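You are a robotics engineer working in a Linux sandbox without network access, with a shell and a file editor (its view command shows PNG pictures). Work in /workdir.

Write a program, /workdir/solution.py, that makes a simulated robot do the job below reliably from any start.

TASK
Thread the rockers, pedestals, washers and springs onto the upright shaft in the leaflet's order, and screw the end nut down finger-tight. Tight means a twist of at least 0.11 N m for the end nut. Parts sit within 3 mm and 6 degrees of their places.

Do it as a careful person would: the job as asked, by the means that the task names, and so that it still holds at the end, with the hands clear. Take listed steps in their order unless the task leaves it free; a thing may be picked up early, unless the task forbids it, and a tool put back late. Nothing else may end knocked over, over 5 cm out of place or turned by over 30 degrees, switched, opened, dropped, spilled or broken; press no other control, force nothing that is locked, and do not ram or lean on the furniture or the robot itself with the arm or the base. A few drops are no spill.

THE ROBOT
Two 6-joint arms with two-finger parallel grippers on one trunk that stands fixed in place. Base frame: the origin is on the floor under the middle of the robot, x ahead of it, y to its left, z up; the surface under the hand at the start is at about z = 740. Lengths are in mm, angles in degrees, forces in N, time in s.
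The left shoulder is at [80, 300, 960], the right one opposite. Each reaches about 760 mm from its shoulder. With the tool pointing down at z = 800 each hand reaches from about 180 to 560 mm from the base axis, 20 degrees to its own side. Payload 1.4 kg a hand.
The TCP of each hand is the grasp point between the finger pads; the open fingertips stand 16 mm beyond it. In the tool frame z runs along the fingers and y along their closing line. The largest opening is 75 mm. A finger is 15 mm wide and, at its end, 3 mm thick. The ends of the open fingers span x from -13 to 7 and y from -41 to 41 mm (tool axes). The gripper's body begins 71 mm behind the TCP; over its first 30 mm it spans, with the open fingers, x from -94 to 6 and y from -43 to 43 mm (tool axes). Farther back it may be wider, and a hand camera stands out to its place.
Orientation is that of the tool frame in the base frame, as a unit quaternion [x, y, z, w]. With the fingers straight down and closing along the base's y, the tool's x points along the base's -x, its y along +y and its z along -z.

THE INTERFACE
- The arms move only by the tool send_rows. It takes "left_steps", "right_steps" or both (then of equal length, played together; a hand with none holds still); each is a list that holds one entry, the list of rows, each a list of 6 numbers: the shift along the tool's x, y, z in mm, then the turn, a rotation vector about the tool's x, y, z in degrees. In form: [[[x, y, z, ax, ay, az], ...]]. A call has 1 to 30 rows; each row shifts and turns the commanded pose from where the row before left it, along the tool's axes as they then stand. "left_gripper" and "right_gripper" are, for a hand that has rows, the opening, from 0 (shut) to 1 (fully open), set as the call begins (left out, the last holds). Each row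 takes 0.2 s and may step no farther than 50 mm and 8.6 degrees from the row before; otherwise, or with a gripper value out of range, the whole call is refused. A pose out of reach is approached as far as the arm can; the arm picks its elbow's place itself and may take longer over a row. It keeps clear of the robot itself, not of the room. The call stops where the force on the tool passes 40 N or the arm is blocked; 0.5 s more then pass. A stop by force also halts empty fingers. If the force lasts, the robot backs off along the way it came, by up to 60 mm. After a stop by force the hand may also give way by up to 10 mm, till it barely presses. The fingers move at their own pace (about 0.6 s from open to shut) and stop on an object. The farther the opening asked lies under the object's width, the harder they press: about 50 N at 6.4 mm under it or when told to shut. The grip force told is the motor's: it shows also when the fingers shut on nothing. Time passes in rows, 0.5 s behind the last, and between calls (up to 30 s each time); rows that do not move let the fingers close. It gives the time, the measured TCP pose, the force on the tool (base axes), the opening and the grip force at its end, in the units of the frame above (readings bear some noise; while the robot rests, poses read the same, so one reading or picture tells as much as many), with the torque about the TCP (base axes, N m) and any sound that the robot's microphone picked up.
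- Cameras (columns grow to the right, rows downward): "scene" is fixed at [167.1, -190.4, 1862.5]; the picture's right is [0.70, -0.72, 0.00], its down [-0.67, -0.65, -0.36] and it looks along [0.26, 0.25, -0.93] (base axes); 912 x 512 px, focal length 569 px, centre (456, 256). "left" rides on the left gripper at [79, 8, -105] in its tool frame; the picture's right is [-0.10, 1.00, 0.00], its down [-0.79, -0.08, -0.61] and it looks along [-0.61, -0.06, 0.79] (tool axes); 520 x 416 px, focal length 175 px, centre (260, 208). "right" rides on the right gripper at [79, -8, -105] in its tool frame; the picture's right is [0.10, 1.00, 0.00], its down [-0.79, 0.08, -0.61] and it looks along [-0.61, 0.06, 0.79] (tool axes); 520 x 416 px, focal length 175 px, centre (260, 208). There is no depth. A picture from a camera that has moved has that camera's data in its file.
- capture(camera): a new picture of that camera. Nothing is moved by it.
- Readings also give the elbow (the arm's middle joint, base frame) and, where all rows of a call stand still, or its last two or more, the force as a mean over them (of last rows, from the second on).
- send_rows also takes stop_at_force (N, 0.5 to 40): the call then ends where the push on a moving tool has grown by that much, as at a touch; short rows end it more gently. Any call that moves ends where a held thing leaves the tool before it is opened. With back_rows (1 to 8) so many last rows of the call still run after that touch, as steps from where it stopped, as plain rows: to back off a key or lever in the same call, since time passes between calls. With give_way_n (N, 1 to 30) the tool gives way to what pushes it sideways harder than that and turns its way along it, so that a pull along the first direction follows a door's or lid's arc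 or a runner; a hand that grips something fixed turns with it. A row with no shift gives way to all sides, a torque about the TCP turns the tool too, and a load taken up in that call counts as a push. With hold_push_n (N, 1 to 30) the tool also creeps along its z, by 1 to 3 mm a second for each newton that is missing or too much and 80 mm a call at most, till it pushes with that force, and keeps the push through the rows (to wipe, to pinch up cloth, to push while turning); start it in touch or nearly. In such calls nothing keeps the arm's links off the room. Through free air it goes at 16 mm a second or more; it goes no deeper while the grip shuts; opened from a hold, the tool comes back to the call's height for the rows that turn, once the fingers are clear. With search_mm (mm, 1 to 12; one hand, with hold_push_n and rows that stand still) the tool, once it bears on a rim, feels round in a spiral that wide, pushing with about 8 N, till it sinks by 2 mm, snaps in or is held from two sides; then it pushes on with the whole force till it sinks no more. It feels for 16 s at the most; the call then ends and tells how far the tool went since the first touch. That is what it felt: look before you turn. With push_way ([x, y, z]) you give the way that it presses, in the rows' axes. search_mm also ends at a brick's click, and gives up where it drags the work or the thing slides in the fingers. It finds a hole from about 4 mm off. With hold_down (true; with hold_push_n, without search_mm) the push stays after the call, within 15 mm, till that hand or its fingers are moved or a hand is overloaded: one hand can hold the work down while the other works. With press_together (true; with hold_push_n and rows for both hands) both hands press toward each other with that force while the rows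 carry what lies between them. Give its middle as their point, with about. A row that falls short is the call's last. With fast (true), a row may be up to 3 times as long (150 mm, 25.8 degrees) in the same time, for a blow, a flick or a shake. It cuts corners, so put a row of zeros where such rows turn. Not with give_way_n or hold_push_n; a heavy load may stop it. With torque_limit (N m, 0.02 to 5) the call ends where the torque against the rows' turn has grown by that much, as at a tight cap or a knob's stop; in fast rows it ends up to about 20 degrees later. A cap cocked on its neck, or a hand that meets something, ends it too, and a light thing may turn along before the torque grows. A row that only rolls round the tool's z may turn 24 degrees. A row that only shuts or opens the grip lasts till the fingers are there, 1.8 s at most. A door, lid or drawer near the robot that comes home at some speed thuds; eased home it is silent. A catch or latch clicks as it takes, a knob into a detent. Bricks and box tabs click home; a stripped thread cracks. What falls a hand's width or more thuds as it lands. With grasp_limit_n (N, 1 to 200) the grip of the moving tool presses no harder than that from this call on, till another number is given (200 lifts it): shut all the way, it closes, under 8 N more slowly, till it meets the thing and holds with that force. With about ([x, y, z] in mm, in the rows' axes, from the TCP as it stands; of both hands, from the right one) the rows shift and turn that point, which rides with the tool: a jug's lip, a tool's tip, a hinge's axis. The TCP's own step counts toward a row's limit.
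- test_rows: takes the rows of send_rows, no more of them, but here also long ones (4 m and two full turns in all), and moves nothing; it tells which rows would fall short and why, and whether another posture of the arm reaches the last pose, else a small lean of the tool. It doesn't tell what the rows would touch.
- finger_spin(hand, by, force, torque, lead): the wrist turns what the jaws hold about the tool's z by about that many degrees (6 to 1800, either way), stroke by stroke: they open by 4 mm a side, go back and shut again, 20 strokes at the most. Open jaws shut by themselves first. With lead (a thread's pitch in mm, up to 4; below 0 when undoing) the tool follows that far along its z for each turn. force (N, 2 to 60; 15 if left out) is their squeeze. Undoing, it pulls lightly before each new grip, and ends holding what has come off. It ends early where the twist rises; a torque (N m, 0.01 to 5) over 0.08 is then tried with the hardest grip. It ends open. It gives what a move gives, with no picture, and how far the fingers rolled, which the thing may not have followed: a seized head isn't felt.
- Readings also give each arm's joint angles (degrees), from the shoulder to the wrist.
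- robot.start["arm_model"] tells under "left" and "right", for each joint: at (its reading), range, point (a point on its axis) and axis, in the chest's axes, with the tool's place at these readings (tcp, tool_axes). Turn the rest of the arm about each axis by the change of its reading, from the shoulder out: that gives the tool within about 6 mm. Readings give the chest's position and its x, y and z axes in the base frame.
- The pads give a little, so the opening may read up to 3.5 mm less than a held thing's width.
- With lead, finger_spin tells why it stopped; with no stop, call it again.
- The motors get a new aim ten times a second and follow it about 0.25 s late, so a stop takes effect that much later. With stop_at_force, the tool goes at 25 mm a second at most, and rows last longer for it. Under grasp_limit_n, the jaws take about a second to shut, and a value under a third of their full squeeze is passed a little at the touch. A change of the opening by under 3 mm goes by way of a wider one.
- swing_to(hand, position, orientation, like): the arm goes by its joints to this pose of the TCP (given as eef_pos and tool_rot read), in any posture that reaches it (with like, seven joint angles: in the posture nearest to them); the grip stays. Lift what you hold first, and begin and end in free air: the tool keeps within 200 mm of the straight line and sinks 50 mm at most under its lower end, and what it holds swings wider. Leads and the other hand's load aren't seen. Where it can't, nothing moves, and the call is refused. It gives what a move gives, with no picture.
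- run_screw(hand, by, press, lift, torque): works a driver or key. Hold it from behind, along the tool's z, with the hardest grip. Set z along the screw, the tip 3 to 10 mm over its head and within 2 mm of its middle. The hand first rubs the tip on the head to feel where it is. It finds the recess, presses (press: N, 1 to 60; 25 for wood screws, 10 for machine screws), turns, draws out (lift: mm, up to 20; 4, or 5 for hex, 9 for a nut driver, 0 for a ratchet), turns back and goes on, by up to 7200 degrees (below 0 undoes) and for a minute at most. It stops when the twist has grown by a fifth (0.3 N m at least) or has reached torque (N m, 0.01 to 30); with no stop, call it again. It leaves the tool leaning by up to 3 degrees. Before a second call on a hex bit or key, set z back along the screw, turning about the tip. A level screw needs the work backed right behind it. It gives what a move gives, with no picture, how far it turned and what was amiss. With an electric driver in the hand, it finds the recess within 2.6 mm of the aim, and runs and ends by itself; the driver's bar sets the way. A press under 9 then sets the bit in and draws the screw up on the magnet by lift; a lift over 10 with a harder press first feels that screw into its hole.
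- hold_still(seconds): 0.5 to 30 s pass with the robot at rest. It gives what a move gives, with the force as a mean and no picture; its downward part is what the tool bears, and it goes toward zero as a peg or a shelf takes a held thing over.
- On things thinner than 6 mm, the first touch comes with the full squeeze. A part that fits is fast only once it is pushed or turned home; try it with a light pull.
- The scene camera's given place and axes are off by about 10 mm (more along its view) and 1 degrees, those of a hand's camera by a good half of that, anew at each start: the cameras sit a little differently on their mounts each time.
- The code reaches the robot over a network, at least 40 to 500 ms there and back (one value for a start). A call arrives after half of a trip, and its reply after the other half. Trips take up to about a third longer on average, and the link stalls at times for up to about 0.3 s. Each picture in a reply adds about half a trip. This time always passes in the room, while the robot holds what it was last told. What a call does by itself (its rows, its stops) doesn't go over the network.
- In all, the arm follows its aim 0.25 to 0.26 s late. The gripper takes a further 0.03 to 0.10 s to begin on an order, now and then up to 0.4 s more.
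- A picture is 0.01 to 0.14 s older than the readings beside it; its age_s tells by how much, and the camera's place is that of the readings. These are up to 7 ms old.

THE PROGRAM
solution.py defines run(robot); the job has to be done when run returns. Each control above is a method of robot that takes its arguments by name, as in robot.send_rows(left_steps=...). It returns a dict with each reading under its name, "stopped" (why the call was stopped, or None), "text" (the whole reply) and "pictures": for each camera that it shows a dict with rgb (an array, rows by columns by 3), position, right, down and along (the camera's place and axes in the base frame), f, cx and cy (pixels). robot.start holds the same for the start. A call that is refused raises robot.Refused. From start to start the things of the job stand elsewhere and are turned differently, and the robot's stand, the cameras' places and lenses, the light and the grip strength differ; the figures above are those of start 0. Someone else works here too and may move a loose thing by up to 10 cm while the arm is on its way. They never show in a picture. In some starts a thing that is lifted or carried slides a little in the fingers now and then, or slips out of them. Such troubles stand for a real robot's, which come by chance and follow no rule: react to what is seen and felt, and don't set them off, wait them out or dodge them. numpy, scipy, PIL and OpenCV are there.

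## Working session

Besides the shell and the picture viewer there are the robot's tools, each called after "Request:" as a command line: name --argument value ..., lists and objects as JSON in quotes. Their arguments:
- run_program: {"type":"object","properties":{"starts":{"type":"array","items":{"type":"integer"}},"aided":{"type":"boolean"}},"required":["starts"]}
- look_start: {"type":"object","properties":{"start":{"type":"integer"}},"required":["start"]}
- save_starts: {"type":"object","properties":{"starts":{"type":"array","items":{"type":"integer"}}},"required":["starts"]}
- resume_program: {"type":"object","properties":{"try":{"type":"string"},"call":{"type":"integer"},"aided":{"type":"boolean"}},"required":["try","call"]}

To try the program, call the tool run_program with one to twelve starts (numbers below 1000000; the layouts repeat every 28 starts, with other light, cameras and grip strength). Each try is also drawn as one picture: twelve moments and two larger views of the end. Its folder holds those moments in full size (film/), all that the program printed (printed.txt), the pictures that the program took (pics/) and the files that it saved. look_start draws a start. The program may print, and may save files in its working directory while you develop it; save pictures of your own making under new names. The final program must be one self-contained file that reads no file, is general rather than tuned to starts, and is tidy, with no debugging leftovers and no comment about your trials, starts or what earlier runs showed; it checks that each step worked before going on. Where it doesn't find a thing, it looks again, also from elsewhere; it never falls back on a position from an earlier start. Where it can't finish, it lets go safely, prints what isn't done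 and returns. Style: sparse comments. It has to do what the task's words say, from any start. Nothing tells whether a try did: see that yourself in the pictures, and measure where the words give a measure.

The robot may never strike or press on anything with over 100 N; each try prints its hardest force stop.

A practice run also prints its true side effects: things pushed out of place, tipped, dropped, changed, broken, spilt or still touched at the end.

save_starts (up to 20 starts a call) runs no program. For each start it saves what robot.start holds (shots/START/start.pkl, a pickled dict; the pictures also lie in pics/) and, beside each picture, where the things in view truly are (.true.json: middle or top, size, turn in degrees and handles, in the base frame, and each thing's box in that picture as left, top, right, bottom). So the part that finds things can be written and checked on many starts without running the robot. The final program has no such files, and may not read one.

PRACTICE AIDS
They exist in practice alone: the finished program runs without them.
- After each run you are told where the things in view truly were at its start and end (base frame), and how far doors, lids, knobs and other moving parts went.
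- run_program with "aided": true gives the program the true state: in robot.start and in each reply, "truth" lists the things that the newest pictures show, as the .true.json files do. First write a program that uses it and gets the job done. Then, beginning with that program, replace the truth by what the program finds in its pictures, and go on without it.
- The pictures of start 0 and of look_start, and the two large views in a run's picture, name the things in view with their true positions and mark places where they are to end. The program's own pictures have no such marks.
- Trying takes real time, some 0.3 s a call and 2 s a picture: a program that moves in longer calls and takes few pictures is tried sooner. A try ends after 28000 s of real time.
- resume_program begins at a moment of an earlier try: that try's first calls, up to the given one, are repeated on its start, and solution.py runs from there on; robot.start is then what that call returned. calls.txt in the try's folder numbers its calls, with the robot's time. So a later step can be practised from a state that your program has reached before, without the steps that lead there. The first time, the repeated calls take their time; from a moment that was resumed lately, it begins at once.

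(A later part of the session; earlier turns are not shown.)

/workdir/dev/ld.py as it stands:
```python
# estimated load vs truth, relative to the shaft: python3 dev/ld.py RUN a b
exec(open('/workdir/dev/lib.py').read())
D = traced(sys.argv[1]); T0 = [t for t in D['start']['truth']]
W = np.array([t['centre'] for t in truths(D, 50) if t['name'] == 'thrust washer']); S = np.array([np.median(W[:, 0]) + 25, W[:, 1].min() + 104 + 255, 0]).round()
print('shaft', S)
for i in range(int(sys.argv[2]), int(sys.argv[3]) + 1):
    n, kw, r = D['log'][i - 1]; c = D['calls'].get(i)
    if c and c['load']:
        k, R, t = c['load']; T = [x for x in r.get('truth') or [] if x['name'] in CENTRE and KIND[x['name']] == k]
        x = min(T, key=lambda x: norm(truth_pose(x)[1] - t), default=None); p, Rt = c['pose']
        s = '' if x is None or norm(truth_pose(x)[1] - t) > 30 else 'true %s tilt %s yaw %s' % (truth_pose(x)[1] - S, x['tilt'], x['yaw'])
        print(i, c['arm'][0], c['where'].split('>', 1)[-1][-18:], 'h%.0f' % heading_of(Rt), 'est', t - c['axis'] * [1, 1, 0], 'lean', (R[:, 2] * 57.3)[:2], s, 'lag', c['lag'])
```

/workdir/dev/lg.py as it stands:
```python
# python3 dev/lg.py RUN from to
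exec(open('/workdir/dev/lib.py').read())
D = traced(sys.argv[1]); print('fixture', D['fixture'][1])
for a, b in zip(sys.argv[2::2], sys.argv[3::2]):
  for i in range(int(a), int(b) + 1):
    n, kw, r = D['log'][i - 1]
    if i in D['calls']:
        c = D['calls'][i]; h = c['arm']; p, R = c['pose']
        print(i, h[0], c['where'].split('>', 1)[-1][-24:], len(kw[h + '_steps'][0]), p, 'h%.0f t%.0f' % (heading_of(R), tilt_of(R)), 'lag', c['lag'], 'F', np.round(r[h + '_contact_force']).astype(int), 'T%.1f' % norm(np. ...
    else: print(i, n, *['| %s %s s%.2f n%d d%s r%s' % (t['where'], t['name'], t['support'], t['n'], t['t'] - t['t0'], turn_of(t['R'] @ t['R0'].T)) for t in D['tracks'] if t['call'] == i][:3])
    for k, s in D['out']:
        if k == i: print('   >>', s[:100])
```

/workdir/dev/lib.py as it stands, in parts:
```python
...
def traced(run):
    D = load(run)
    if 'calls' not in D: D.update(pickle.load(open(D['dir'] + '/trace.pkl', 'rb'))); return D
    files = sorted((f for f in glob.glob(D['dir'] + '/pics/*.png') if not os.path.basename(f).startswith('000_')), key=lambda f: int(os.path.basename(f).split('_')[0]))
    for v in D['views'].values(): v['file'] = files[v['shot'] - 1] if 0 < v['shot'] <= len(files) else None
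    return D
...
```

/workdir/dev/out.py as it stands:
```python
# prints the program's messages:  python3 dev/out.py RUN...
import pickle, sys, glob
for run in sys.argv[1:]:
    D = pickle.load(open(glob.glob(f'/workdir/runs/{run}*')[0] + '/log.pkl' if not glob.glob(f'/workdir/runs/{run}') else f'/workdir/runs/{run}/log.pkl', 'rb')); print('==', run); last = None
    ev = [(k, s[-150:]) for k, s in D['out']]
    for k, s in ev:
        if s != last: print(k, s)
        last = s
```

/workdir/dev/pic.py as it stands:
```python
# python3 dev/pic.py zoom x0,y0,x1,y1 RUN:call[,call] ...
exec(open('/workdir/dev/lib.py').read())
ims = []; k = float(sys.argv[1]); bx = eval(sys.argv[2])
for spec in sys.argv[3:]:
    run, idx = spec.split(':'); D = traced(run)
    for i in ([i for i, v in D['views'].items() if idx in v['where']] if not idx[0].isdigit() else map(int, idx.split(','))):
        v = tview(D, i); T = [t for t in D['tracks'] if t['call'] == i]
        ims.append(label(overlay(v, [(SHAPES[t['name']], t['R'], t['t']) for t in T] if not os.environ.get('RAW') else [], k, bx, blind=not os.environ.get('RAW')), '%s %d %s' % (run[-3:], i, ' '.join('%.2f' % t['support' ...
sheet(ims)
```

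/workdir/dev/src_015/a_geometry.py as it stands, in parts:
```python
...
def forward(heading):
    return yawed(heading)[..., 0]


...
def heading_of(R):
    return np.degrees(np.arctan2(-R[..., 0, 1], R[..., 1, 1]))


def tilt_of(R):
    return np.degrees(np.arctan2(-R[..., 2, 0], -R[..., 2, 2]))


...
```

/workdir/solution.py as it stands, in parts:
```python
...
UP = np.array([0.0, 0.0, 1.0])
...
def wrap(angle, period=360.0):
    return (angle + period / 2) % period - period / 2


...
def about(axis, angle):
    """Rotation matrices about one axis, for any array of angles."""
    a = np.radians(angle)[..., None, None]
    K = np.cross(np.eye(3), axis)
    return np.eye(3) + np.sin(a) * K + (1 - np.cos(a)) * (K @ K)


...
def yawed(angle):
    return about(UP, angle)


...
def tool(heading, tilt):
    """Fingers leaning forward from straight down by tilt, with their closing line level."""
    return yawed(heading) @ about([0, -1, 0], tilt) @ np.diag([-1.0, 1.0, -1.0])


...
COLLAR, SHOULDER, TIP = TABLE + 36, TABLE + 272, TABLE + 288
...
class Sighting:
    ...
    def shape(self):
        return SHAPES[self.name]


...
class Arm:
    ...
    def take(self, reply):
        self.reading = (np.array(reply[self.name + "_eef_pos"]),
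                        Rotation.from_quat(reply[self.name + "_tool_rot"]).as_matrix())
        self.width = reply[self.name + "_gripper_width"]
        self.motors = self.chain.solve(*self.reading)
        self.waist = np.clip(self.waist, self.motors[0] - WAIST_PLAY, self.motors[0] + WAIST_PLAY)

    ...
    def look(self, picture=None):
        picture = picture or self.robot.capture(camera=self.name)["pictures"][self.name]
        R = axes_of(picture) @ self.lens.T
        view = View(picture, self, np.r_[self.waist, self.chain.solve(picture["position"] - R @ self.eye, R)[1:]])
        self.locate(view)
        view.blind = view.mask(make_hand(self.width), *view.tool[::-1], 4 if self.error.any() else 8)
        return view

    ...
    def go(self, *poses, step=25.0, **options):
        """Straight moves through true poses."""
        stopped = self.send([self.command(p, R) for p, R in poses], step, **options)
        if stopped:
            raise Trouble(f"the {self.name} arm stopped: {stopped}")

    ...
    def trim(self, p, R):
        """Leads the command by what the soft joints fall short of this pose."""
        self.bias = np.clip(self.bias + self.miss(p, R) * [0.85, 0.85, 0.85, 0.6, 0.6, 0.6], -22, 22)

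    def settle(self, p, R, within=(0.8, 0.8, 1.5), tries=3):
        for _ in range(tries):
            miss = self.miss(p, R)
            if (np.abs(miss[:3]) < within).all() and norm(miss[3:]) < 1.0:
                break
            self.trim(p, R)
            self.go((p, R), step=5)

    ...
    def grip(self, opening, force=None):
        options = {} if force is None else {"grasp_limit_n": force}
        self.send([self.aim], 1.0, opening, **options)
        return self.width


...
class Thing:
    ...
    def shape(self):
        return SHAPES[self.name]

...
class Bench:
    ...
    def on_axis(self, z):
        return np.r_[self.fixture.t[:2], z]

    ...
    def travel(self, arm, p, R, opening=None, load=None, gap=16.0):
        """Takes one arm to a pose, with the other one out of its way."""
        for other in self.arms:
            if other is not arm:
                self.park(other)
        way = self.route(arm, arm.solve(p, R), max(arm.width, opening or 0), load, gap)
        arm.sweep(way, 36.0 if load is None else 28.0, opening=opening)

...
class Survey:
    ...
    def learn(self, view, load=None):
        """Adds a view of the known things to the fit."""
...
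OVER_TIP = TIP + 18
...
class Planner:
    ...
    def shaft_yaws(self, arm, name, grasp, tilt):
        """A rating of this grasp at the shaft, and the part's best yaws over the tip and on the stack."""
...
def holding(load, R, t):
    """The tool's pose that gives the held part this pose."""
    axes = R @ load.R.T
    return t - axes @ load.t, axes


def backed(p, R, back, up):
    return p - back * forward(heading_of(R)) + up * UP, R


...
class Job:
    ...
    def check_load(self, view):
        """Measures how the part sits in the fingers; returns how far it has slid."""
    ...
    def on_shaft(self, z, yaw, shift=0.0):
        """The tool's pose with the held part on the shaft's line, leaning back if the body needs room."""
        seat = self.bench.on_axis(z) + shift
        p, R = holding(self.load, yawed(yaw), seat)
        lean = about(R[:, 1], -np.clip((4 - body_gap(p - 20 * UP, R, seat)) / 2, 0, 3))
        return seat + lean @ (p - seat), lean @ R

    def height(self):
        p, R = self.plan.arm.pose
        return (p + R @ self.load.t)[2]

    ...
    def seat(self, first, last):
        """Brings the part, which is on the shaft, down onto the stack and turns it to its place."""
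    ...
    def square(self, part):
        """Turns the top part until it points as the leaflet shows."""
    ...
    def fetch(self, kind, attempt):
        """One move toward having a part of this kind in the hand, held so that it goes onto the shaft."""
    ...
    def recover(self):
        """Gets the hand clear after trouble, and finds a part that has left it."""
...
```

```bash
cd /workdir && export OMP_NUM_THREADS=1 && python3 dev/pic.py 3 160,110,360,300 016_start0:166,169,175,187,199,211
```

```text
Traceback (most recent call last):
  File "/workdir/dev/pic.py", line 7, in <module>
    v = tview(D, i); T = [t for t in D['tracks'] if t['call'] == i]
  File "<string>", line 61, in tview
KeyError: 211
```

View /tmp/a.png

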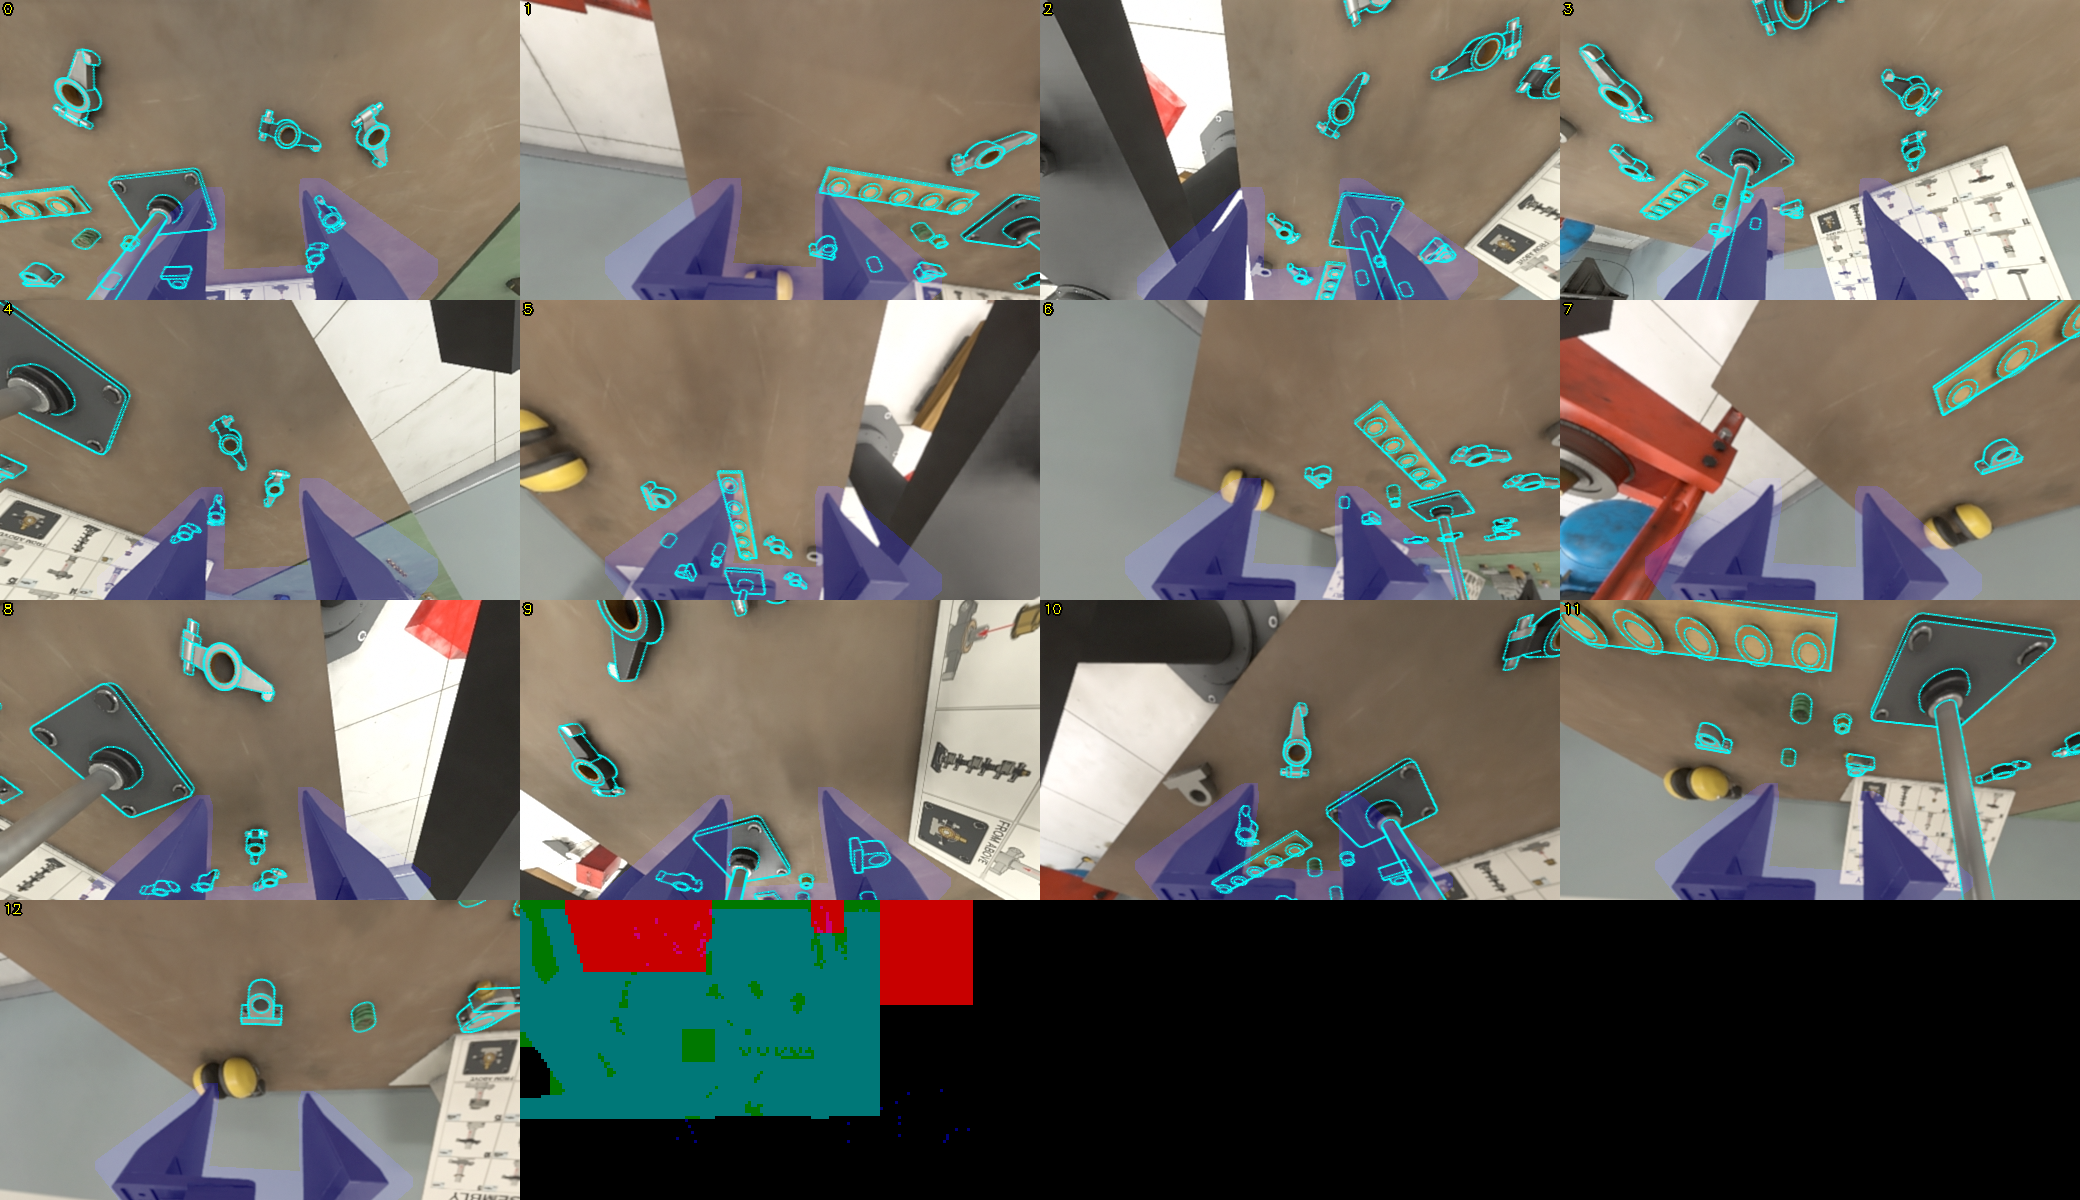

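```bash
cd /workdir && export OMP_NUM_THREADS=1 && for a in "016_start5 61 66" "016_start5 96 99" "016_start9 156 159" "016_start9 213 217" "016_start11 177 181"; do python3 dev/ld.py $a | cut -c1-150 | tail -n +2; set -- $a; python3 dev/lg.py $1 $(($2+2)) $3 | grep -v '>>' | tail -n +2 | cut -c1-150; done
```

```text
61 r thread>pass_rim>go h61 est [   0.2    0.6 1014.7] lean [0.5 0.2] true [   0.2    4.3 1014. ] tilt 1 yaw -110.0 lag [ 0.9  2.3 13. ]
62 r thread>pass_rim>go h61 est [   0.7    2.2 1011. ] lean [-2.1 -1. ] true [   1.1    3.3 1011. ] tilt 2 yaw -109.0 lag [ 0.1  2.5 -9.6]
63 r thread>pass_rim>go h60 est [ -0.2  -1.7 990.8] lean [1. 1.] true [  0.2   1.3 990. ] tilt 2 yaw -110.0 lag [1.  4.5 9.7]
64 r thread>seat>go h61 est [ -0.4   0.8 869.7] lean [-1.5 -0.9] true [  0.1   1.3 870. ] tilt 1 yaw -109.0 lag [  2.9   2.9 -63. ]
63 r thread>pass_rim>go 24 [ 565.9  -53.7 1007.6] h60 t53 lag [1.  4.5 9.7] F [4 1 0] T0.1 w 29.1 
64 r thread>seat>go 24 [564.9 -51.8 886.1] h61 t56 lag [  2.9   2.9 -63. ] F [ 0  0 -2] T0.4 w 29.1 stopped in row 16 (rig
65 r thread>seat>release>grip 1 [565.1 -52.  885.9] h61 t56 lag [-0.2  0.2  0.2] F [-1 -1  0] T0.0 w 44.1 
66 r seat>release>withdraw>go 6 [539.9 -97.6 918.4] h61 t56 lag [-1.9 -1.2  1.5] F [3 2 0] T0.1 w 44.1 
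96 r thread>pass_rim>go h15 est [   1.2   -0.8 1009.4] lean [-1.6 -0.8] true [   0.2    0.9 1009. ] tilt 2 yaw -75.0 lag [  2.   -0.  -12.5]
97 r thread>pass_rim>go h15 est [ -0.3  -0.8 991.9] lean [0.8 0.1] true [  0.2  -0.1 991. ] tilt 1 yaw -75.0 lag [2.7 0.5 3.4]
98 r thread>seat>go h14 est [  1.1  -1.9 876.8] lean [-1.3 -0.9] true [  0.2  -0.1 876. ] tilt 2 yaw -75.0 lag [  2.5   6.9 -57.5]
98 r thread>seat>go 23 [542.3 -55.1 892.7] h14 t46 lag [  2.5   6.9 -57.5] F [0 1 0] T0.2 w 53.4 stopped in row 16 (rig
99 r thread>seat>release>grip 1 [542.3 -55.  892.8] h14 t46 lag [-0.1  0.  -0.1] F [-1 -1  0] T0.0 w 68.7 
156 l thread>pass_rim>go h-81 est [  -0.7   -1.9 1011. ] lean [-1.6  1.2] true [  -0.9   -0.4 1010. ] tilt 2 yaw -81.0 lag [-0.3 -3.5 -9.9]
157 l thread>pass_rim>go h-80 est [ -0.6   1.6 990. ] lean [ 0.6 -1.1] true [ -0.    1.6 987. ] tilt 3 yaw -80.0 lag [-1.  -5.3 11.5]
158 l thread>seat>go h-81 est [ -1.5  -1.3 867.9] lean [-1.3  3.5] true [  0.1   1.6 867. ] tilt 3 yaw -81.0 lag [  1.3  -5.6 -24.4]
158 l thread>seat>go 19 [517.7  10.3 884.8] h-81 t57 lag [  1.3  -5.6 -24.4] F [ 0 -1 -1] T0.3 w 29.4 stopped in row 16 (lef
159 l thread>seat>release>grip 1 [517.9  10.2 884.7] h-81 t57 lag [-0.2  0.1  0.1] F [0 0 0] T0.0 w 44.4 
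213 r thread>pass_rim>go h75 est [   0.2    1.6 1013.9] lean [ 0.3 -0.1] true [   0.   -2. 1013.] tilt 3 yaw -121.0 lag [-6.8 16.8  7.6]
214 r thread>pass_rim>go h75 est [ -0.1   4.2 988.5] lean [ 0.1 -0.1] true [ -1.   0. 988.] tilt 3 yaw -121.0 lag [-6.4 14.2  6. ]
215 r thread>seat>go h75 est [ -0.6   8.9 891. ] lean [-2.4 -5. ] true [  0.   1. 893.] tilt 3 yaw -121.0 lag [ -6.3  12.5 -32.5]
216 r thread>seat>go h75 est [ -1.6   7.2 881.9] lean [-1.3 -5.9] true [  0.   0. 881.] tilt 3 yaw -121.0 lag [ -4.8   7.7 -67.4]
215 r thread>seat>go 15 [517.7   4.6 911.5] h75 t57 lag [ -6.3  12.5 -32.5] F [-6 -9 10] T0.2 w 24.5 
216 r thread>seat>go 9 [517.2   2.5 902.3] h75 t57 lag [ -4.8   7.7 -67.4] F [1 0 0] T0.1 w 24.5 stopped in row 4 (righ
217 r thread>seat>release>grip 1 [517.3   2.4 902.1] h75 t57 lag [-0.1  0.1  0.2] F [1 0 0] T0.1 w 39.4 
177 r thread>pass_rim>go h85 est [   0.6    2.7 1009.3] lean [-1.9 -1.7] true [   0.    1. 1010.] tilt 2 yaw -81.0 lag [ -2.   -0.3 -18.1]
178 r thread>pass_rim>go h84 est [  1.1  -0.1 993.2] lean [0.2 1.1] true [  0.   0. 993.] tilt 3 yaw -81.0 lag [-2.4  1.2 -2. ]
179 r thread>seat>go h85 est [ -0.5   3.5 893.6] lean [-1.5 -2.6] true [  0.   0. 894.] tilt 2 yaw -80.0 lag [ -2.   -0.1 -14.3]
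180 r thread>seat>go h86 est [ -0.6   2.9 876.3] lean [-0.4 -4.3] true [  0.   0. 876.] tilt 2 yaw -80.0 lag [ -1.5  -1.9 -23.8]
179 r thread>seat>go 13 [468.3  -0.5 900.1] h85 t56 lag [ -2.   -0.1 -14.3] F [ 0 -2  4] T0.1 w 30.0 
180 r thread>seat>go 6 [468.4  -1.3 882.5] h86 t57 lag [ -1.5  -1.9 -23.8] F [0 1 0] T0.1 w 30.0 stopped in row 6 (righ
181 r thread>seat>release>grip 1 [468.5  -1.9 882. ] h86 t57 lag [0.  0.5 0.6] F [-1 -1  0] T0.1 w 45.9 
```

```bash
cd /workdir && export OMP_NUM_THREADS=1 && cat > /tmp/g.py <<'EOF'
exec(open('/workdir/dev/lib.py').read())
for run in sys.argv[1:]:
    D = traced(run); C = D['calls']
    for i, c in C.items():
        if c['where'].endswith('seat>go') and C[i-1]['where'].endswith('pass_rim>go'):
            out = []
            for j in (i-1, i, i+1):
                c = C[j]
                if not c['load']: continue
                p, R = c['pose']; k, Rl, t = c['load']; f = forward(heading_of(R)); corner = p + R @ [-94, 0, -71]
                out.append('t%.1f lead %.1f gap %.1f cz %.0f lagz %.0f%s' % (tilt_of(R), (t - p) @ f, (t - corner) @ f - 9.5, corner[2], c['lag'][2], ' STOP' if D['log'][j-1][2]['stopped'] else ''))
            if corner[2] < 1035: print(run[-3:], i, C[i]['load'][0][:7], ' | '.join(out))
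EOF
python3 /tmp/g.py 016_start0 016_start5 016_start9 016_start11
```

```text
rt0 85 inlet r t55.6 lead 9.5 gap 5.4 cz 1129 lagz 9 | t56.8 lead 9.9 gap 8.3 cz 937 lagz 4 | t56.5 lead 9.8 gap 7.6 cz 913 lagz 5
rt0 136 plain p t50.7 lead 30.9 gap 16.8 cz 1124 lagz 8 | t51.4 lead 31.1 gap 18.4 cz 953 lagz 1 | t50.9 lead 30.9 gap 17.2 cz 932 lagz -1
rt0 159 exhaust t55.5 lead 8.4 gap 4.1 cz 1130 lagz 8 | t58.0 lead 9.2 gap 10.0 cz 986 lagz -6 | t57.1 lead 9.0 gap 8.1 cz 950 lagz -1
rt5 64 inlet r t53.2 lead 8.3 gap -0.7 cz 1125 lagz 10 | t56.0 lead 9.1 gap 5.9 cz 1004 lagz -63 STOP
rt5 98 plain p t43.3 lead 29.5 gap 0.3 cz 1125 lagz 3 | t45.6 lead 30.2 gap 5.6 cz 1009 lagz -58 STOP
rt9 96 inlet r t51.9 lead 7.1 gap -4.5 cz 1120 lagz 13 | t57.0 lead 8.6 gap 7.5 cz 941 lagz -4 | t56.9 lead 8.6 gap 7.2 cz 919 lagz -10
rt9 132 plain p t43.9 lead 30.8 gap 2.8 cz 1122 lagz 9 | t44.5 lead 30.9 gap 4.2 cz 952 lagz 2 | t44.5 lead 31.0 gap 4.2 cz 931 lagz 1
rt9 158 exhaust t52.1 lead 6.0 gap -5.2 cz 1125 lagz 11 | t56.9 lead 7.5 gap 6.2 cz 1002 lagz -24 STOP
rt9 191 washer t52.7 lead 9.0 gap -0.9 cz 1115 lagz 7 | t55.5 lead 9.4 gap 5.2 cz 990 lagz -7 | t55.5 lead 9.4 gap 5.1 cz 973 lagz -14
rt9 215 spring t51.3 lead 6.9 gap -6.0 cz 1127 lagz 6 | t56.7 lead 8.9 gap 7.0 cz 1029 lagz -32 | t57.2 lead 9.1 gap 8.4 cz 1020 lagz -67 STOP
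t11 64 inlet r t57.0 lead 9.4 gap 8.3 cz 1127 lagz 5 | t57.5 lead 9.5 gap 9.3 cz 936 lagz -1 | t57.4 lead 9.5 gap 9.2 cz 915 lagz -5
t11 87 plain p t50.2 lead 31.1 gap 16.0 cz 1128 lagz 3 | t50.7 lead 31.2 gap 17.0 cz 954 lagz -1 | t50.1 lead 31.1 gap 15.8 cz 930 lagz -1
t11 110 exhaust t52.7 lead 8.2 gap -1.7 cz 1128 lagz 6 | t56.5 lead 9.3 gap 7.0 cz 979 lagz -3 | t56.2 lead 9.2 gap 6.5 cz 959 lagz -9
t11 133 washer t52.0 lead 7.8 gap -3.6 cz 1116 lagz -1 | t57.2 lead 8.4 gap 7.6 cz 993 lagz -17 | t57.0 lead 8.4 gap 7.2 cz 972 lagz -23
t11 156 spring t51.5 lead 8.3 gap -4.1 cz 1127 lagz -1 | t57.3 lead 9.9 gap 9.3 cz 1014 lagz -25 | t57.2 lead 9.9 gap 9.3 cz 976 lagz -27
t11 179 washer t51.7 lead 9.0 gap -3.0 cz 1118 lagz -2 | t55.5 lead 9.5 gap 5.3 cz 1018 lagz -14 | t57.1 lead 9.7 gap 8.6 cz 1000 lagz -24 STOP
t11 204 inlet r t52.3 lead 7.3 gap -3.6 cz 1127 lagz 9 | t54.4 lead 7.9 gap 1.5 cz 1020 lagz 6 | t55.9 lead 8.4 gap 4.9 cz 1015 lagz -11
t11 246 oil ped t50.3 lead 30.5 gap 15.6 cz 1126 lagz 4 | t50.4 lead 30.5 gap 15.9 cz 1036 lagz 2 | t49.9 lead 30.4 gap 14.7 cz 1015 lagz 2
```

```bash
cd /workdir && export OMP_NUM_THREADS=1 && python3 dev/lg.py 016_start11 531 568 | cut -c1-170;  python3 dev/ld.py 016_start11 550 561 | cut -c1-150
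```

```text
fixture [469.4   5.8 740. ]
531 capture | learn fixture s0.84 n118 d[0.2 0.  1. ] r[0.3 0.2 0.3] | inspect washer s0.93 n30 d[ 0.4 -0.1  1.5] r[ 0.5  0.2 -0. ]
   >> washer s0.93 [ 0.4 -0.1  1.5] 69.9
   >> direct nut [ 323.6 -399.5  740. ] right 60 44.0 -7
532 r >pick>hover>travel>sweep 15 [ 320.3 -401.1  835.7] h62 t43 lag [ 1.1 -2.1 -1. ] F [ 1 -2 -1] T0.1 w 32.9 
533 capture | learn fixture s0.93 n53 d[-1.8 -1.7 -3.4] r[-0.1  0.3  0.4] | learn nut s0.74 n130 d[-1.4 -2.8  0.2] r[ 0.2 -0.2 -1.1] | learn rack s0.64 n183 d[-1.5 -2.4 -
534 r fetch>pick>lower>go 4 [ 318.9 -406.4  783.3] h59 t43 lag [ 0.9  0.7 -3.2] F [1 0 2] T0.1 w 32.9 
535 r fetch>pick>lower>go 4 [ 319.  -406.8  766.1] h59 t43 lag [ 1.4  0.6 -2.8] F [ 0 -1  1] T0.1 w 32.9 
536 capture | pick nut s0.73 n107 d[ 0.6  1.5 -0.8] r[-0.2 -0.  -0. ]
537 r fetch>pick>go 2 [ 319.2 -404.8  759. ] h59 t44 lag [ 2.5  0.2 -2.4] F [0 1 0] T0.1 w 32.9 
538 r fetch>pick>close_on>grip 1 [ 318.9 -404.3  758.6] h59 t44 lag [ 2.9 -0.  -2. ] F [0 1 1] T0.1 w 22.4 
539 r fetch>pick>close_on>grip 1 [ 319.1 -404.9  758.6] h58 t44 lag [ 2.3 -0.4 -2. ] F [-1  0  0] T0.0 w 33.3 
540 r fetch>pick>go 4 [ 318.5 -403.2  831. ] h58 t44 lag [ 2.9 -2.1  0.7] F [ 0  0 -3] T0.1 w 33.3 
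541 r eek>look_at>travel>sweep 28 [ 324.1 -421.5  845. ] h-105 t0 lag [ 0.4 -1.6 -0.9] F [1 1 0] T0.1 w 74.9 
542 capture | learn fixture s0.00 n0 d[0. 0. 0.] r[0. 0. 0.] | detect nut s0.83 n108 d[ 0.  -0.3 -0. ] r[ -0.3   0.2 -16.1]
543 r irm>look_at>travel>sweep 3 [ 326.4 -429.5  807.1] h-90 t0 lag [ 3.1 -0.3 -3. ] F [-4  5  1] T0.1 w 74.9 
544 capture | confirm nut s0.81 n130 d[ 0.   0.5 -0.3] r[-0.2 -0.1 -2.2]
   >> trouble: the fingers didn't close on the nut
   >> direct nut [ 321.4 -399.7  740. ] right 60 50.0 0
545 r >pick>hover>travel>sweep 25 [ 315.8 -401.8  835. ] h52 t49 lag [ 2.3 -1.5 -1. ] F [-1  2  1] T0.0 w 33.4 
546 capture | learn fixture s0.93 n85 d[-1.5 -2.7 -4.4] r[-0.1 -0.   0.1] | learn rack s0.68 n174 d[-1.8 -2.1 -1.5] r[-0.3 -0.5  0.8] | learn nut s0.75 n131 d[-1.  -0.4 -
547 r fetch>pick>lower>go 4 [ 315.1 -403.7  780.6] h52 t49 lag [ 2.   0.1 -1.5] F [0 4 2] T0.1 w 33.4 
548 r fetch>pick>lower>go 4 [ 315.8 -404.6  765.8] h52 t49 lag [ 2.5 -0.7 -2. ] F [-1  1  0] T0.0 w 33.4 
549 capture | pick nut s0.84 n104 d[ 0.5 -0.   0.3] r[-0.6  0.3 -0.1]
550 r fetch>pick>go 2 [ 317.2 -403.4  759.5] h52 t50 lag [ 3.1 -0.7 -1.9] F [-1  2  2] T0.1 w 33.4 
551 r fetch>pick>close_on>grip 1 [ 317.3 -403.6  759.9] h52 t50 lag [ 2.6 -1.4 -2.3] F [0 1 1] T0.0 w 18.3 
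552 r fetch>pick>go 4 [ 317.6 -402.2  832.6] h52 t50 lag [ 2.1 -3.   0. ] F [ 0  0 -2] T0.1 w 18.3 
553 r thread>travel>sweep 20 [ 465.7  -54.1 1070.8] h85 t50 lag [-1.1 -1.1  0.7] F [-2 -1 -2] T0.1 w 18.3 
554 capture | learn fixture s0.90 n66 d[-0.8  2.  -1. ] r[0.3 0.4 0.3] | check_load nut s0.91 n68 d[-0.8  0.3 -0.2] r[-3.   0.2 -0.3]
555 r thread>go 3 [ 472.4   -1.8 1070.4] h85 t53 lag [-2.1  0.2  1.1] F [-10  -4  -6] T0.1 w 18.3 
556 r thread>go 2 [ 472.2    0.2 1049.7] h85 t52 lag [-4.1 -0.8  6.9] F [5 1 2] T0.1 w 18.3 
557 r thread>settle>go 2 [ 470.6   -0.5 1054.6] h85 t53 lag [-4.7 -0.6  6.8] F [5 1 2] T0.0 w 18.3 
558 r thread>settle>go 1 [ 469.1   -0.4 1056.4] h85 t53 lag [-3.8 -0.9  5.9] F [-6 -3 -5] T0.1 w 18.3 
559 r thread>pass_rim>go 5 [ 469.3   -0.1 1043.9] h85 t54 lag [-4.  -1.1 -3.9] F [3 0 4] T0.1 w 18.3 
560 r thread>go 2 [ 466.6   -1.6 1048.5] h85 t53 lag [-1.4  0.4  1.1] F [-4 -2 -3] T0.1 w 18.3 
561 r thread>release>grip 1 [ 466.9   -0.8 1049.4] h85 t54 lag [-1.7 -0.3  0.1] F [1 0 1] T0.1 w 33.0 
   >>   t=945.9 ['heard: thud'] 
562 r read>release>withdraw>go 7 [ 457.3  -50.3 1085.9] h86 t54 lag [-0.7 -4.3  4.2] F [-5 -2 -5] T0.1 w 33.0 
   >>   t=948.0 ['heard: thud, thud'] 
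563 r travel>sweep 2 [ 464.9  -47.4 1073.5] h85 t55 lag [-1.1 -1.4 -0.3] F [3 2 4] T0.2 w 36.3 
564 r go 3 [ 470.6   -0.1 1072.3] h85 t56 lag [-1.1 -0.7  0.9] F [-9 -4 -6] T0.1 w 36.3 
565 r lower>go 2 [ 472.2    0.9 1055.2] h85 t55 lag [-2.7 -1.7  6.1] F [6 2 3] T0.1 w 36.3 
566 r lower>go 2 [ 469.5    0.5 1049.1] h85 t56 lag [-2.7 -1.8  3.4] F [11  3  4] T0.1 w 36.3 
567 capture | learn fixture s0.71 n42 d[-0.  -2.6 -2. ] r[0.6 0.1 0. ] | screw nut s0.31 n78 d[ 0.1 -0.1  1.3] r[0.  0.  0.1]
   >> stroke 0 s0.31 1028.9 [   0.1   -0.1 1030.3] [-0.5 -0.2 -2. ]
568 r settle>go 1 [ 469.     0.8 1046.2] h85 t56 lag [-3.6 -1.2  4.6] F [10  3  4] T0.1 w 36.3 
shaft [470.   5.   0.]
552 r fetch>pick>go h52 est [-148.6 -404.   812.9] lean [0. 0.]  lag [ 2.1 -3.   0. ]
553 r hread>travel>sweep h85 est [  -3.1  -54.9 1051.1] lean [-0.3  0.4]  lag [-1.1 -1.1  0.7]
555 r thread>go h85 est [   2.7   -1.4 1050.8] lean [0.2 0.6]  lag [-2.1  0.2  1.1]
556 r thread>go h85 est [   2.2    0.5 1030.1] lean [0.8 0.7]  lag [-4.1 -0.8  6.9]
557 r thread>settle>go h85 est [   0.8    0.  1035. ] lean [0.2 0.3]  lag [-4.7 -0.6  6.8]
558 r thread>settle>go h85 est [  -0.6    0.2 1036.8] lean [-0.1  0. ]  lag [-3.8 -0.9  5.9]
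559 r thread>pass_rim>go h85 est [   0.     0.7 1024.4] lean [-1.2 -0.6]  lag [-4.  -1.1 -3.9]
560 r thread>go h85 est [  -2.9   -0.9 1028.9] lean [-0.6 -0.3]  lag [-1.4  0.4  1.1]
```

```bash
cd /workdir && export OMP_NUM_THREADS=1 && rm /tmp/a.png; python3 dev/pic.py 2.2 170,110,350,290 016_start11:533,536,546,549,555,567,611,632
```

```text
Traceback (most recent call last):
  File "/workdir/dev/pic.py", line 7, in <module>
    v = tview(D, i); T = [t for t in D['tracks'] if t['call'] == i]
  File "<string>", line 61, in tview
KeyError: 555
```

```bash
cd /workdir && cat > build.sh <<'EOF'
#!/bin/bash
# ./build.sh [dev [experiment.py]]
cd /workdir; cat src/*.py > solution.py
if [ -n "$2" ]; then cat "$2" >> solution.py; fi
if [ "$1" = dev ]; then cat dev/wrap.py >> solution.py; fi
python3 -m py_compile solution.py && wc -l solution.py
EOF
cat > dev/exp1.py <<'EOF'


def _probe(self):
    bench = self.bench; arm = bench.arms[1]; h = 45.0
    for width, tilt in ((25, 54), (30, 54), (54, 54), (30, 44), (54, 44), (30, 62)):
        R = tool(h, tilt); f = forward(h); c = (R @ [-94, 0, -71]) @ f
        def pose(gap): return bench.on_axis(860) - f * (9.5 + gap + c), R
        bench.travel(arm, *pose(70), width, gap=8.0)
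        arm.go(pose(40)); arm.settle(*pose(40), (0.7, 0.7, 3)); arm.go(pose(20), step=5)
        line = []
        for gap in np.arange(17, -14, -3):
            arm.go(pose(gap), step=5)
            p, Rm = arm.pose; g = (bench.on_axis(0) - p - Rm @ [-94, 0, -71]) @ f - 9.5
            line.append('%.0f:%.1f/%.1f/%.1f' % (gap, g, tilt_of(Rm), (p - bench.on_axis(0)) @ forward(h + 90)))
        print('probe', width, tilt, ' '.join(line))
        if tilt == 54: arm.look()
        arm.go(pose(70))

def _search(self, first, z, offsets, force=10, wide=6):
    arm = self.plan.arm; bench = self.bench
    for off in offsets:
        shift = yawed(heading_of(arm.pose[1])) @ np.r_[off, 0]
        up = self.on_shaft(z + 8, first, shift); at = self.on_shaft(z, first, shift)
        arm.go(up, step=6); arm.settle(*up, (1, 1, 3), 2); arm.go(at, step=4); arm.settle(*at, (0.8, 0.8, 3), 2)
        arm.look()
        bias = arm.bias.copy()
        r = arm.robot.send_rows(**{arm.name + '_steps': [[[0.] * 6] * 3]}, hold_push_n=force, search_mm=wide, push_way=(arm.pose[1].T @ -UP).tolist())
        arm.take(r); arm.aim = arm.reading; arm.bias = np.zeros(6)
        print('search', self.load.kind, off, '%.1f' % self.height(), r['stopped'], [l for l in r['text'].split('\n') if not l.startswith(('left', 'right', 'chest', 'truth', 'clock'))][:3])
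        arm.look()
        p, R = arm.pose; dz = z + 8 - self.height()
        arm.go((p + dz * UP, R), step=8)

def _over(self, kind):
    bench = self.bench
    for k in range(4):
        try:
            if self.load is None: self.fetch(kind, 1)
        except Trouble as t: print('trouble', t); self.recover()
    plan, arm, load = self.plan, self.plan.arm, self.load
    first, last = self.planner.shaft_yaws(arm, load.name, plan.grasp, plan.tilt)[1]
    bench.travel(arm, *backed(*self.on_shaft(OVER_TIP + 6, first), 55, 0), load=load)
    view = arm.look(); self.survey.learn(view, load)
    if kind != 'nut': self.check_load(view)
    arm.go(self.on_shaft(OVER_TIP + 6, first)); arm.trim(*self.on_shaft(OVER_TIP + 6, first))
    return first, last

def _down(self, first, last, force):
    bench, arm, load = self.bench, self.plan.arm, self.load
    at = self.on_shaft(SHOULDER + 8, first); arm.go(at, step=4); arm.settle(*at, (0.8, 0.8, 3), 2)
    r = arm.robot.send_rows(**{arm.name + '_steps': [[[0.] * 6] * 3]}, hold_push_n=10, search_mm=6, push_way=(arm.pose[1].T @ -UP).tolist())
    arm.take(r); arm.aim = arm.reading; arm.bias = np.zeros(6)
    z = min(self.height(), 985)
    arm.go(self.on_shaft(z, first)); arm.settle(*self.on_shaft(z, first), (1.5, 1.5, 4), 1)
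    arm.grip(0, force)
    for k in range(3):
        p, R = holding(load, yawed(first), bench.on_axis(z)); turn = about(R[:, 1], -3.0); c = bench.on_axis(z + load.shape.height / 2)
        p2, R2 = c + turn @ (p - c), turn @ R
        load.R, load.t = R2.T @ yawed(first), R2.T @ (bench.on_axis(z) - p2)
        arm.go((p2, R2), step=5)
    arm.look()
    part = self.seat(first, last); self.square(part)

def _run(self):
    self.survey.run()
    for step in range(4):
        try:
            if step == 0: _probe(self)
            if step == 1:
                first, last = _over(self, 'inlet rocker')
                _search(self, first, SHOULDER + 8, [(3, 0), (-3, 3)]); _down(self, first, last, 10)
            if step == 2:
                first, last = _over(self, 'washer')
                _search(self, first, SHOULDER + 8, [(3, 0), (0, -3), (-3, 3)]); _down(self, first, last, 10)
            if step == 3:
                first, last = _over(self, 'nut')
                _search(self, first, TIP + 6, [(0, 0), (2.5, 0), (0, -2.5), (-2.5, 2.5), (0, 0)])
        except Trouble as t:
            print('trouble', step, t); self.recover()
Job.run = _run
EOF
./build.sh dev dev/exp1.py
```

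```text
1843 solution.py
```

Request:
run_program --starts '[0,11]' --aided true

```text
start 0: the program ran to its end; ended at 463 s after 248 calls; force stops 2, the hardest at 41 N; side effects: none; picture: runs/017_start0/film.png
truly, at the start (base frame, mm): inlet rocker middle [414.0, 194.0, 749.0], turned 107.0 degrees; plain pedestal middle [641.0, -80.0, 751.0], turned 3.0 degrees; exhaust rocker middle [326.0, 259.0, 749.0], turned 82.0 degrees; thrust washer middle [445.0, -304.0, 757.0], turned -90.0 degrees; spacer spring middle [525.0, -310.0, 752.0], turned 104.0 degrees; thrust washer middle [445.0, -252.0, 757.0], turned -90.0 degrees; inlet rocker middle [551.0, 191.0, 749.0], turned -138.0 degrees; oil-feed pedestal middle [742.0, -176.0, 751.0], turned -156.0 degrees; exhaust rocker middle [339.0, -117.0, 749.0], turned -76.0 degrees; thrust washer middle [445.0, -200.0, 757.0], turned -90.0 degrees; spacer spring middle [477.0, -404.0, 752.0], turned 177.0 degrees; thrust washer middle [445.0, -148.0, 757.0], turned -90.0 degrees; inlet rocker middle [454.0, 347.0, 749.0], turned 124.0 degrees; plain pedestal middle [602.0, 56.0, 751.0], turned 128.0 degrees; exhaust rocker middle [306.0, 105.0, 749.0], turned -39.0 degrees; thrust washer middle [445.0, -96.0, 757.0], turned -90.0 degrees
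truly, at the end (base frame, mm): inlet rocker middle [472.0, 50.0, 785.0], turned -91.0 degrees; plain pedestal middle [641.0, -80.0, 751.0], turned 3.0 degrees; exhaust rocker middle [326.0, 259.0, 749.0], turned 82.0 degrees; thrust washer middle [470.0, 55.0, 795.0], turned -80.0 degrees; spacer spring middle [525.0, -310.0, 752.0], turned 104.0 degrees; thrust washer middle [445.0, -252.0, 757.0], turned -90.0 degrees; inlet rocker middle [551.0, 191.0, 749.0], turned -138.0 degrees; oil-feed pedestal middle [742.0, -176.0, 751.0], turned -156.0 degrees; exhaust rocker middle [339.0, -117.0, 749.0], turned -76.0 degrees; thrust washer middle [445.0, -200.0, 757.0], turned -90.0 degrees; spacer spring middle [477.0, -404.0, 752.0], turned 177.0 degrees; thrust washer middle [445.0, -148.0, 757.0], turned -90.0 degrees; inlet rocker middle [454.0, 347.0, 749.0], turned 124.0 degrees; plain pedestal middle [602.0, 56.0, 751.0], turned 128.0 degrees; exhaust rocker middle [306.0, 105.0, 749.0], turned -39.0 degrees; thrust washer middle [445.0, -96.0, 757.0], turned -90.0 degrees

    first, last = self.planner.shaft_yaws(arm, load.name, plan.grasp, plan.tilt)[1]
                                               ^^^^^^^^^
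AttributeError: 'NoneType' object has no attribute 'name'

calls 248 cpu 70 stack 2 troubles 1

start 11: the program ran to its end; ended at 418 s after 214 calls; force stops 1, the hardest at 40 N; side effects: none; picture: runs/017_start11/film.png
truly, at the start (base frame, mm): inlet rocker middle [529.0, 287.0, 749.0], turned 44.0 degrees; plain pedestal middle [552.0, -96.0, 751.0], turned 6.0 degrees; exhaust rocker middle [319.0, 202.0, 749.0], turned -118.0 degrees; thrust washer middle [445.0, -354.0, 757.0], turned -90.0 degrees; spacer spring middle [533.0, -215.0, 752.0], turned -105.0 degrees; thrust washer middle [445.0, -302.0, 757.0], turned -90.0 degrees; inlet rocker middle [351.0, 87.0, 749.0], turned 171.0 degrees; oil-feed pedestal middle [332.0, -175.0, 751.0], turned 152.0 degrees; exhaust rocker middle [444.0, 144.0, 749.0], turned -66.0 degrees; thrust washer middle [445.0, -250.0, 757.0], turned -90.0 degrees; spacer spring middle [275.0, -42.0, 752.0], turned 124.0 degrees; thrust washer middle [445.0, -198.0, 757.0], turned -90.0 degrees; inlet rocker middle [345.0, -8.0, 749.0], turned 117.0 degrees; plain pedestal middle [359.0, -307.0, 751.0], turned -172.0 degrees; exhaust rocker middle [339.0, 319.0, 749.0], turned 113.0 degrees; thrust washer middle [445.0, -146.0, 757.0], turned -90.0 degrees
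truly, at the end (base frame, mm): inlet rocker middle [529.0, 287.0, 749.0], turned 44.0 degrees; plain pedestal middle [552.0, -96.0, 751.0], turned 6.0 degrees; exhaust rocker middle [319.0, 202.0, 749.0], turned -118.0 degrees; thrust washer middle [445.0, -354.0, 757.0], turned -90.0 degrees; spacer spring middle [533.0, -215.0, 752.0], turned -105.0 degrees; thrust washer middle [470.0, 5.0, 795.0], turned -103.0 degrees; inlet rocker middle [472.0, 1.0, 785.0], turned -90.0 degrees; oil-feed pedestal middle [332.0, -175.0, 751.0], turned 152.0 degrees; exhaust rocker middle [407.0, 192.0, 749.0], turned -62.0 degrees; thrust washer middle [445.0, -250.0, 757.0], turned -90.0 degrees; spacer spring middle [275.0, -42.0, 752.0], turned 124.0 degrees; thrust washer middle [445.0, -198.0, 757.0], turned -90.0 degrees; inlet rocker middle [345.0, -8.0, 749.0], turned 117.0 degrees; plain pedestal middle [359.0, -307.0, 751.0], turned -172.0 degrees; exhaust rocker middle [339.0, 319.0, 749.0], turned 113.0 degrees; thrust washer middle [445.0, -146.0, 757.0], turned -90.0 degrees

    first, last = self.planner.shaft_yaws(arm, load.name, plan.grasp, plan.tilt)[1]
                                               ^^^^^^^^^
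AttributeError: 'NoneType' object has no attribute 'name'

calls 214 cpu 59 stack 2 troubles 1
```

```bash
cd /workdir && export OMP_NUM_THREADS=1 && sed -i 's/s\[-150:\]/s[:int(__import__("os").environ.get("W", 110))] if "Traceback" not in s and "File" not in s else s[-200:]/' dev/out.py && W=420 python3 dev/out.py 017_start0 017_start11
```

```text
== 017_start0
66   t=132.8 [] stopped in row 1 (right hand): the force on the tool passed its limit at 41 N (the readings are from after the stop); the commanded pose is now the me
66 trouble 0 the right arm stopped: stopped in row 1 (right hand): the force on the tool passed its limit at 41 N (the readings are from after the stop); the commanded pose is now the measured one
66 restage inlet rocker [418.  190.9 740. ] left 180 0.0 -9
83 direct inlet rocker [402.  199.6 740. ] right 180 54.0 -11
102   t=199.0 [] stopped in row 3 (right hand): it sank and bears again, or is held from two sides; the commanded pose is now the measured one
102 search inlet rocker (3, 0) 1010.7 stopped in row 3 (right hand): it sank and bears again, or is held from two sides; the commanded pose is now the measured one ['the right tool went since the first touch: [-1.2, 0.8, -1.6]', 'stops so far: 1, the hardest at 41 N', 'stopped in row 3 (right hand): it sank and bears again, or is held from two sides; the commanded pose is now the measured one']
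112 search inlet rocker (-3, 3) 965.1 None ['the right tool went since the first touch: [0.2, -0.7, -31.8]', 'stops so far: 1, the hardest at 41 N']
130 inlet rocker s0.77 [-0.3 -0.1 -0.2] -5.3
137   t=256.7 [] stopped in row 1 (right hand): the force on the tool passed its limit at 40 N (the readings are from after the stop); the commanded pose is now the me
140 inlet rocker s0.72 [-0.2 -0.   1.7] -0.1
140 direct washer [ 445.5 -304.5  756. ] right 75 54.0 -9
159 search washer (3, 0) 1004.5 None ['the right tool went since the first touch: [-2.5, -5.0, -6.0]', 'stops so far: 2, the hardest at 41 N']
169 search washer (0, -3) 915.2 None ['stops so far: 2, the hardest at 41 N']
179 search washer (-3, 3) 957.8 None ['the right tool went since the first touch: [3.2, 1.2, -52.7]', 'stops so far: 2, the hardest at 41 N']
197 washer s0.78 [-0.3 -0.1  0.4] 100.0
197 drag nut [ 557.4 -188.4  740. ] right -73.76976130123188 20.0 24
209 drag nut [ 517.3 -118.4  740. ] right 53.5435869593651 20.0 24
221 drag nut [ 494.  -196.3  740. ] right 65.24904168537608 20.0 24
235 drag nut [ 491.4 -273.   740. ] right -88.04230098955188 20.0 21
248 
    first, last = self.planner.shaft_yaws(arm, load.name, plan.grasp, plan.tilt)[1]
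                                               ^^^^^^^^^
AttributeError: 'NoneType' object has no attribute 'name'

== 017_start11
61   t=123.9 [] stopped in row 1 (right hand): the force on the tool passed its limit at 40 N (the readings are from after the stop); the commanded pose is now the me
61 trouble 0 the right arm stopped: stopped in row 1 (right hand): the force on the tool passed its limit at 40 N (the readings are from after the stop); the commanded pose is now the measured one
61 direct inlet rocker [355.9  90.1 740. ] right 180 54.0 -10
81   t=165.6 [] stopped in row 3 (right hand): it sank and bears again, or is held from two sides; the commanded pose is now the measured one
81 search inlet rocker (3, 0) 1002.5 stopped in row 3 (right hand): it sank and bears again, or is held from two sides; the commanded pose is now the measured one ['the right tool went since the first touch: [0.0, -3.1, -11.3]', 'stops so far: 1, the hardest at 40 N', 'stopped in row 3 (right hand): it sank and bears again, or is held from two sides; the commanded pose is now the measured one']
91   t=180.9 [] stopped in row 3 (right hand): it sank and bears again, or is held from two sides; the commanded pose is now the measured one
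91 search inlet rocker (-3, 3) 991.3 stopped in row 3 (right hand): it sank and bears again, or is held from two sides; the commanded pose is now the measured one ['the right tool went since the first touch: [0.2, -0.4, -6.1]', 'stops so far: 1, the hardest at 40 N', 'stopped in row 3 (right hand): it sank and bears again, or is held from two sides; the commanded pose is now the measured one']
110 inlet rocker s0.75 [0.2 0.  0.9] 2.3
110 direct washer [ 445.6 -302.3  756. ] right 75 54.0 -9
126 search washer (3, 0) 1008.0 None ['the right tool went since the first touch: [-4.2, -4.0, -2.6]', 'stops so far: 1, the hardest at 40 N']
136 search washer (0, -3) 927.3 None ['the right tool went since the first touch: [2.9, -2.1, -83.5]', 'stops so far: 1, the hardest at 40 N']
146 search washer (-3, 3) 951.3 None ['the right tool went since the first touch: [3.0, 2.2, -59.7]', 'stops so far: 1, the hardest at 40 N']
163 washer s0.91 [-0.1 -0.1  0.6] 99.9
163 drag nut [ 324.3 -399.5  740. ] right -131.62184037078163 20.0 24
176 drag nut [ 309.8 -324.8  740. ] right 49.09452591665415 20.0 21
188 drag nut [ 312.5 -402.2  740. ] right -96.97272099357355 20.0 23
201 drag nut [ 296.6 -325.3  740. ] right 34.761320395623045 20.0 21
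214 
    first, last = self.planner.shaft_yaws(arm, load.name, plan.grasp, plan.tilt)[1]
                                               ^^^^^^^^^
AttributeError: 'NoneType' object has no attribute 'name'
```

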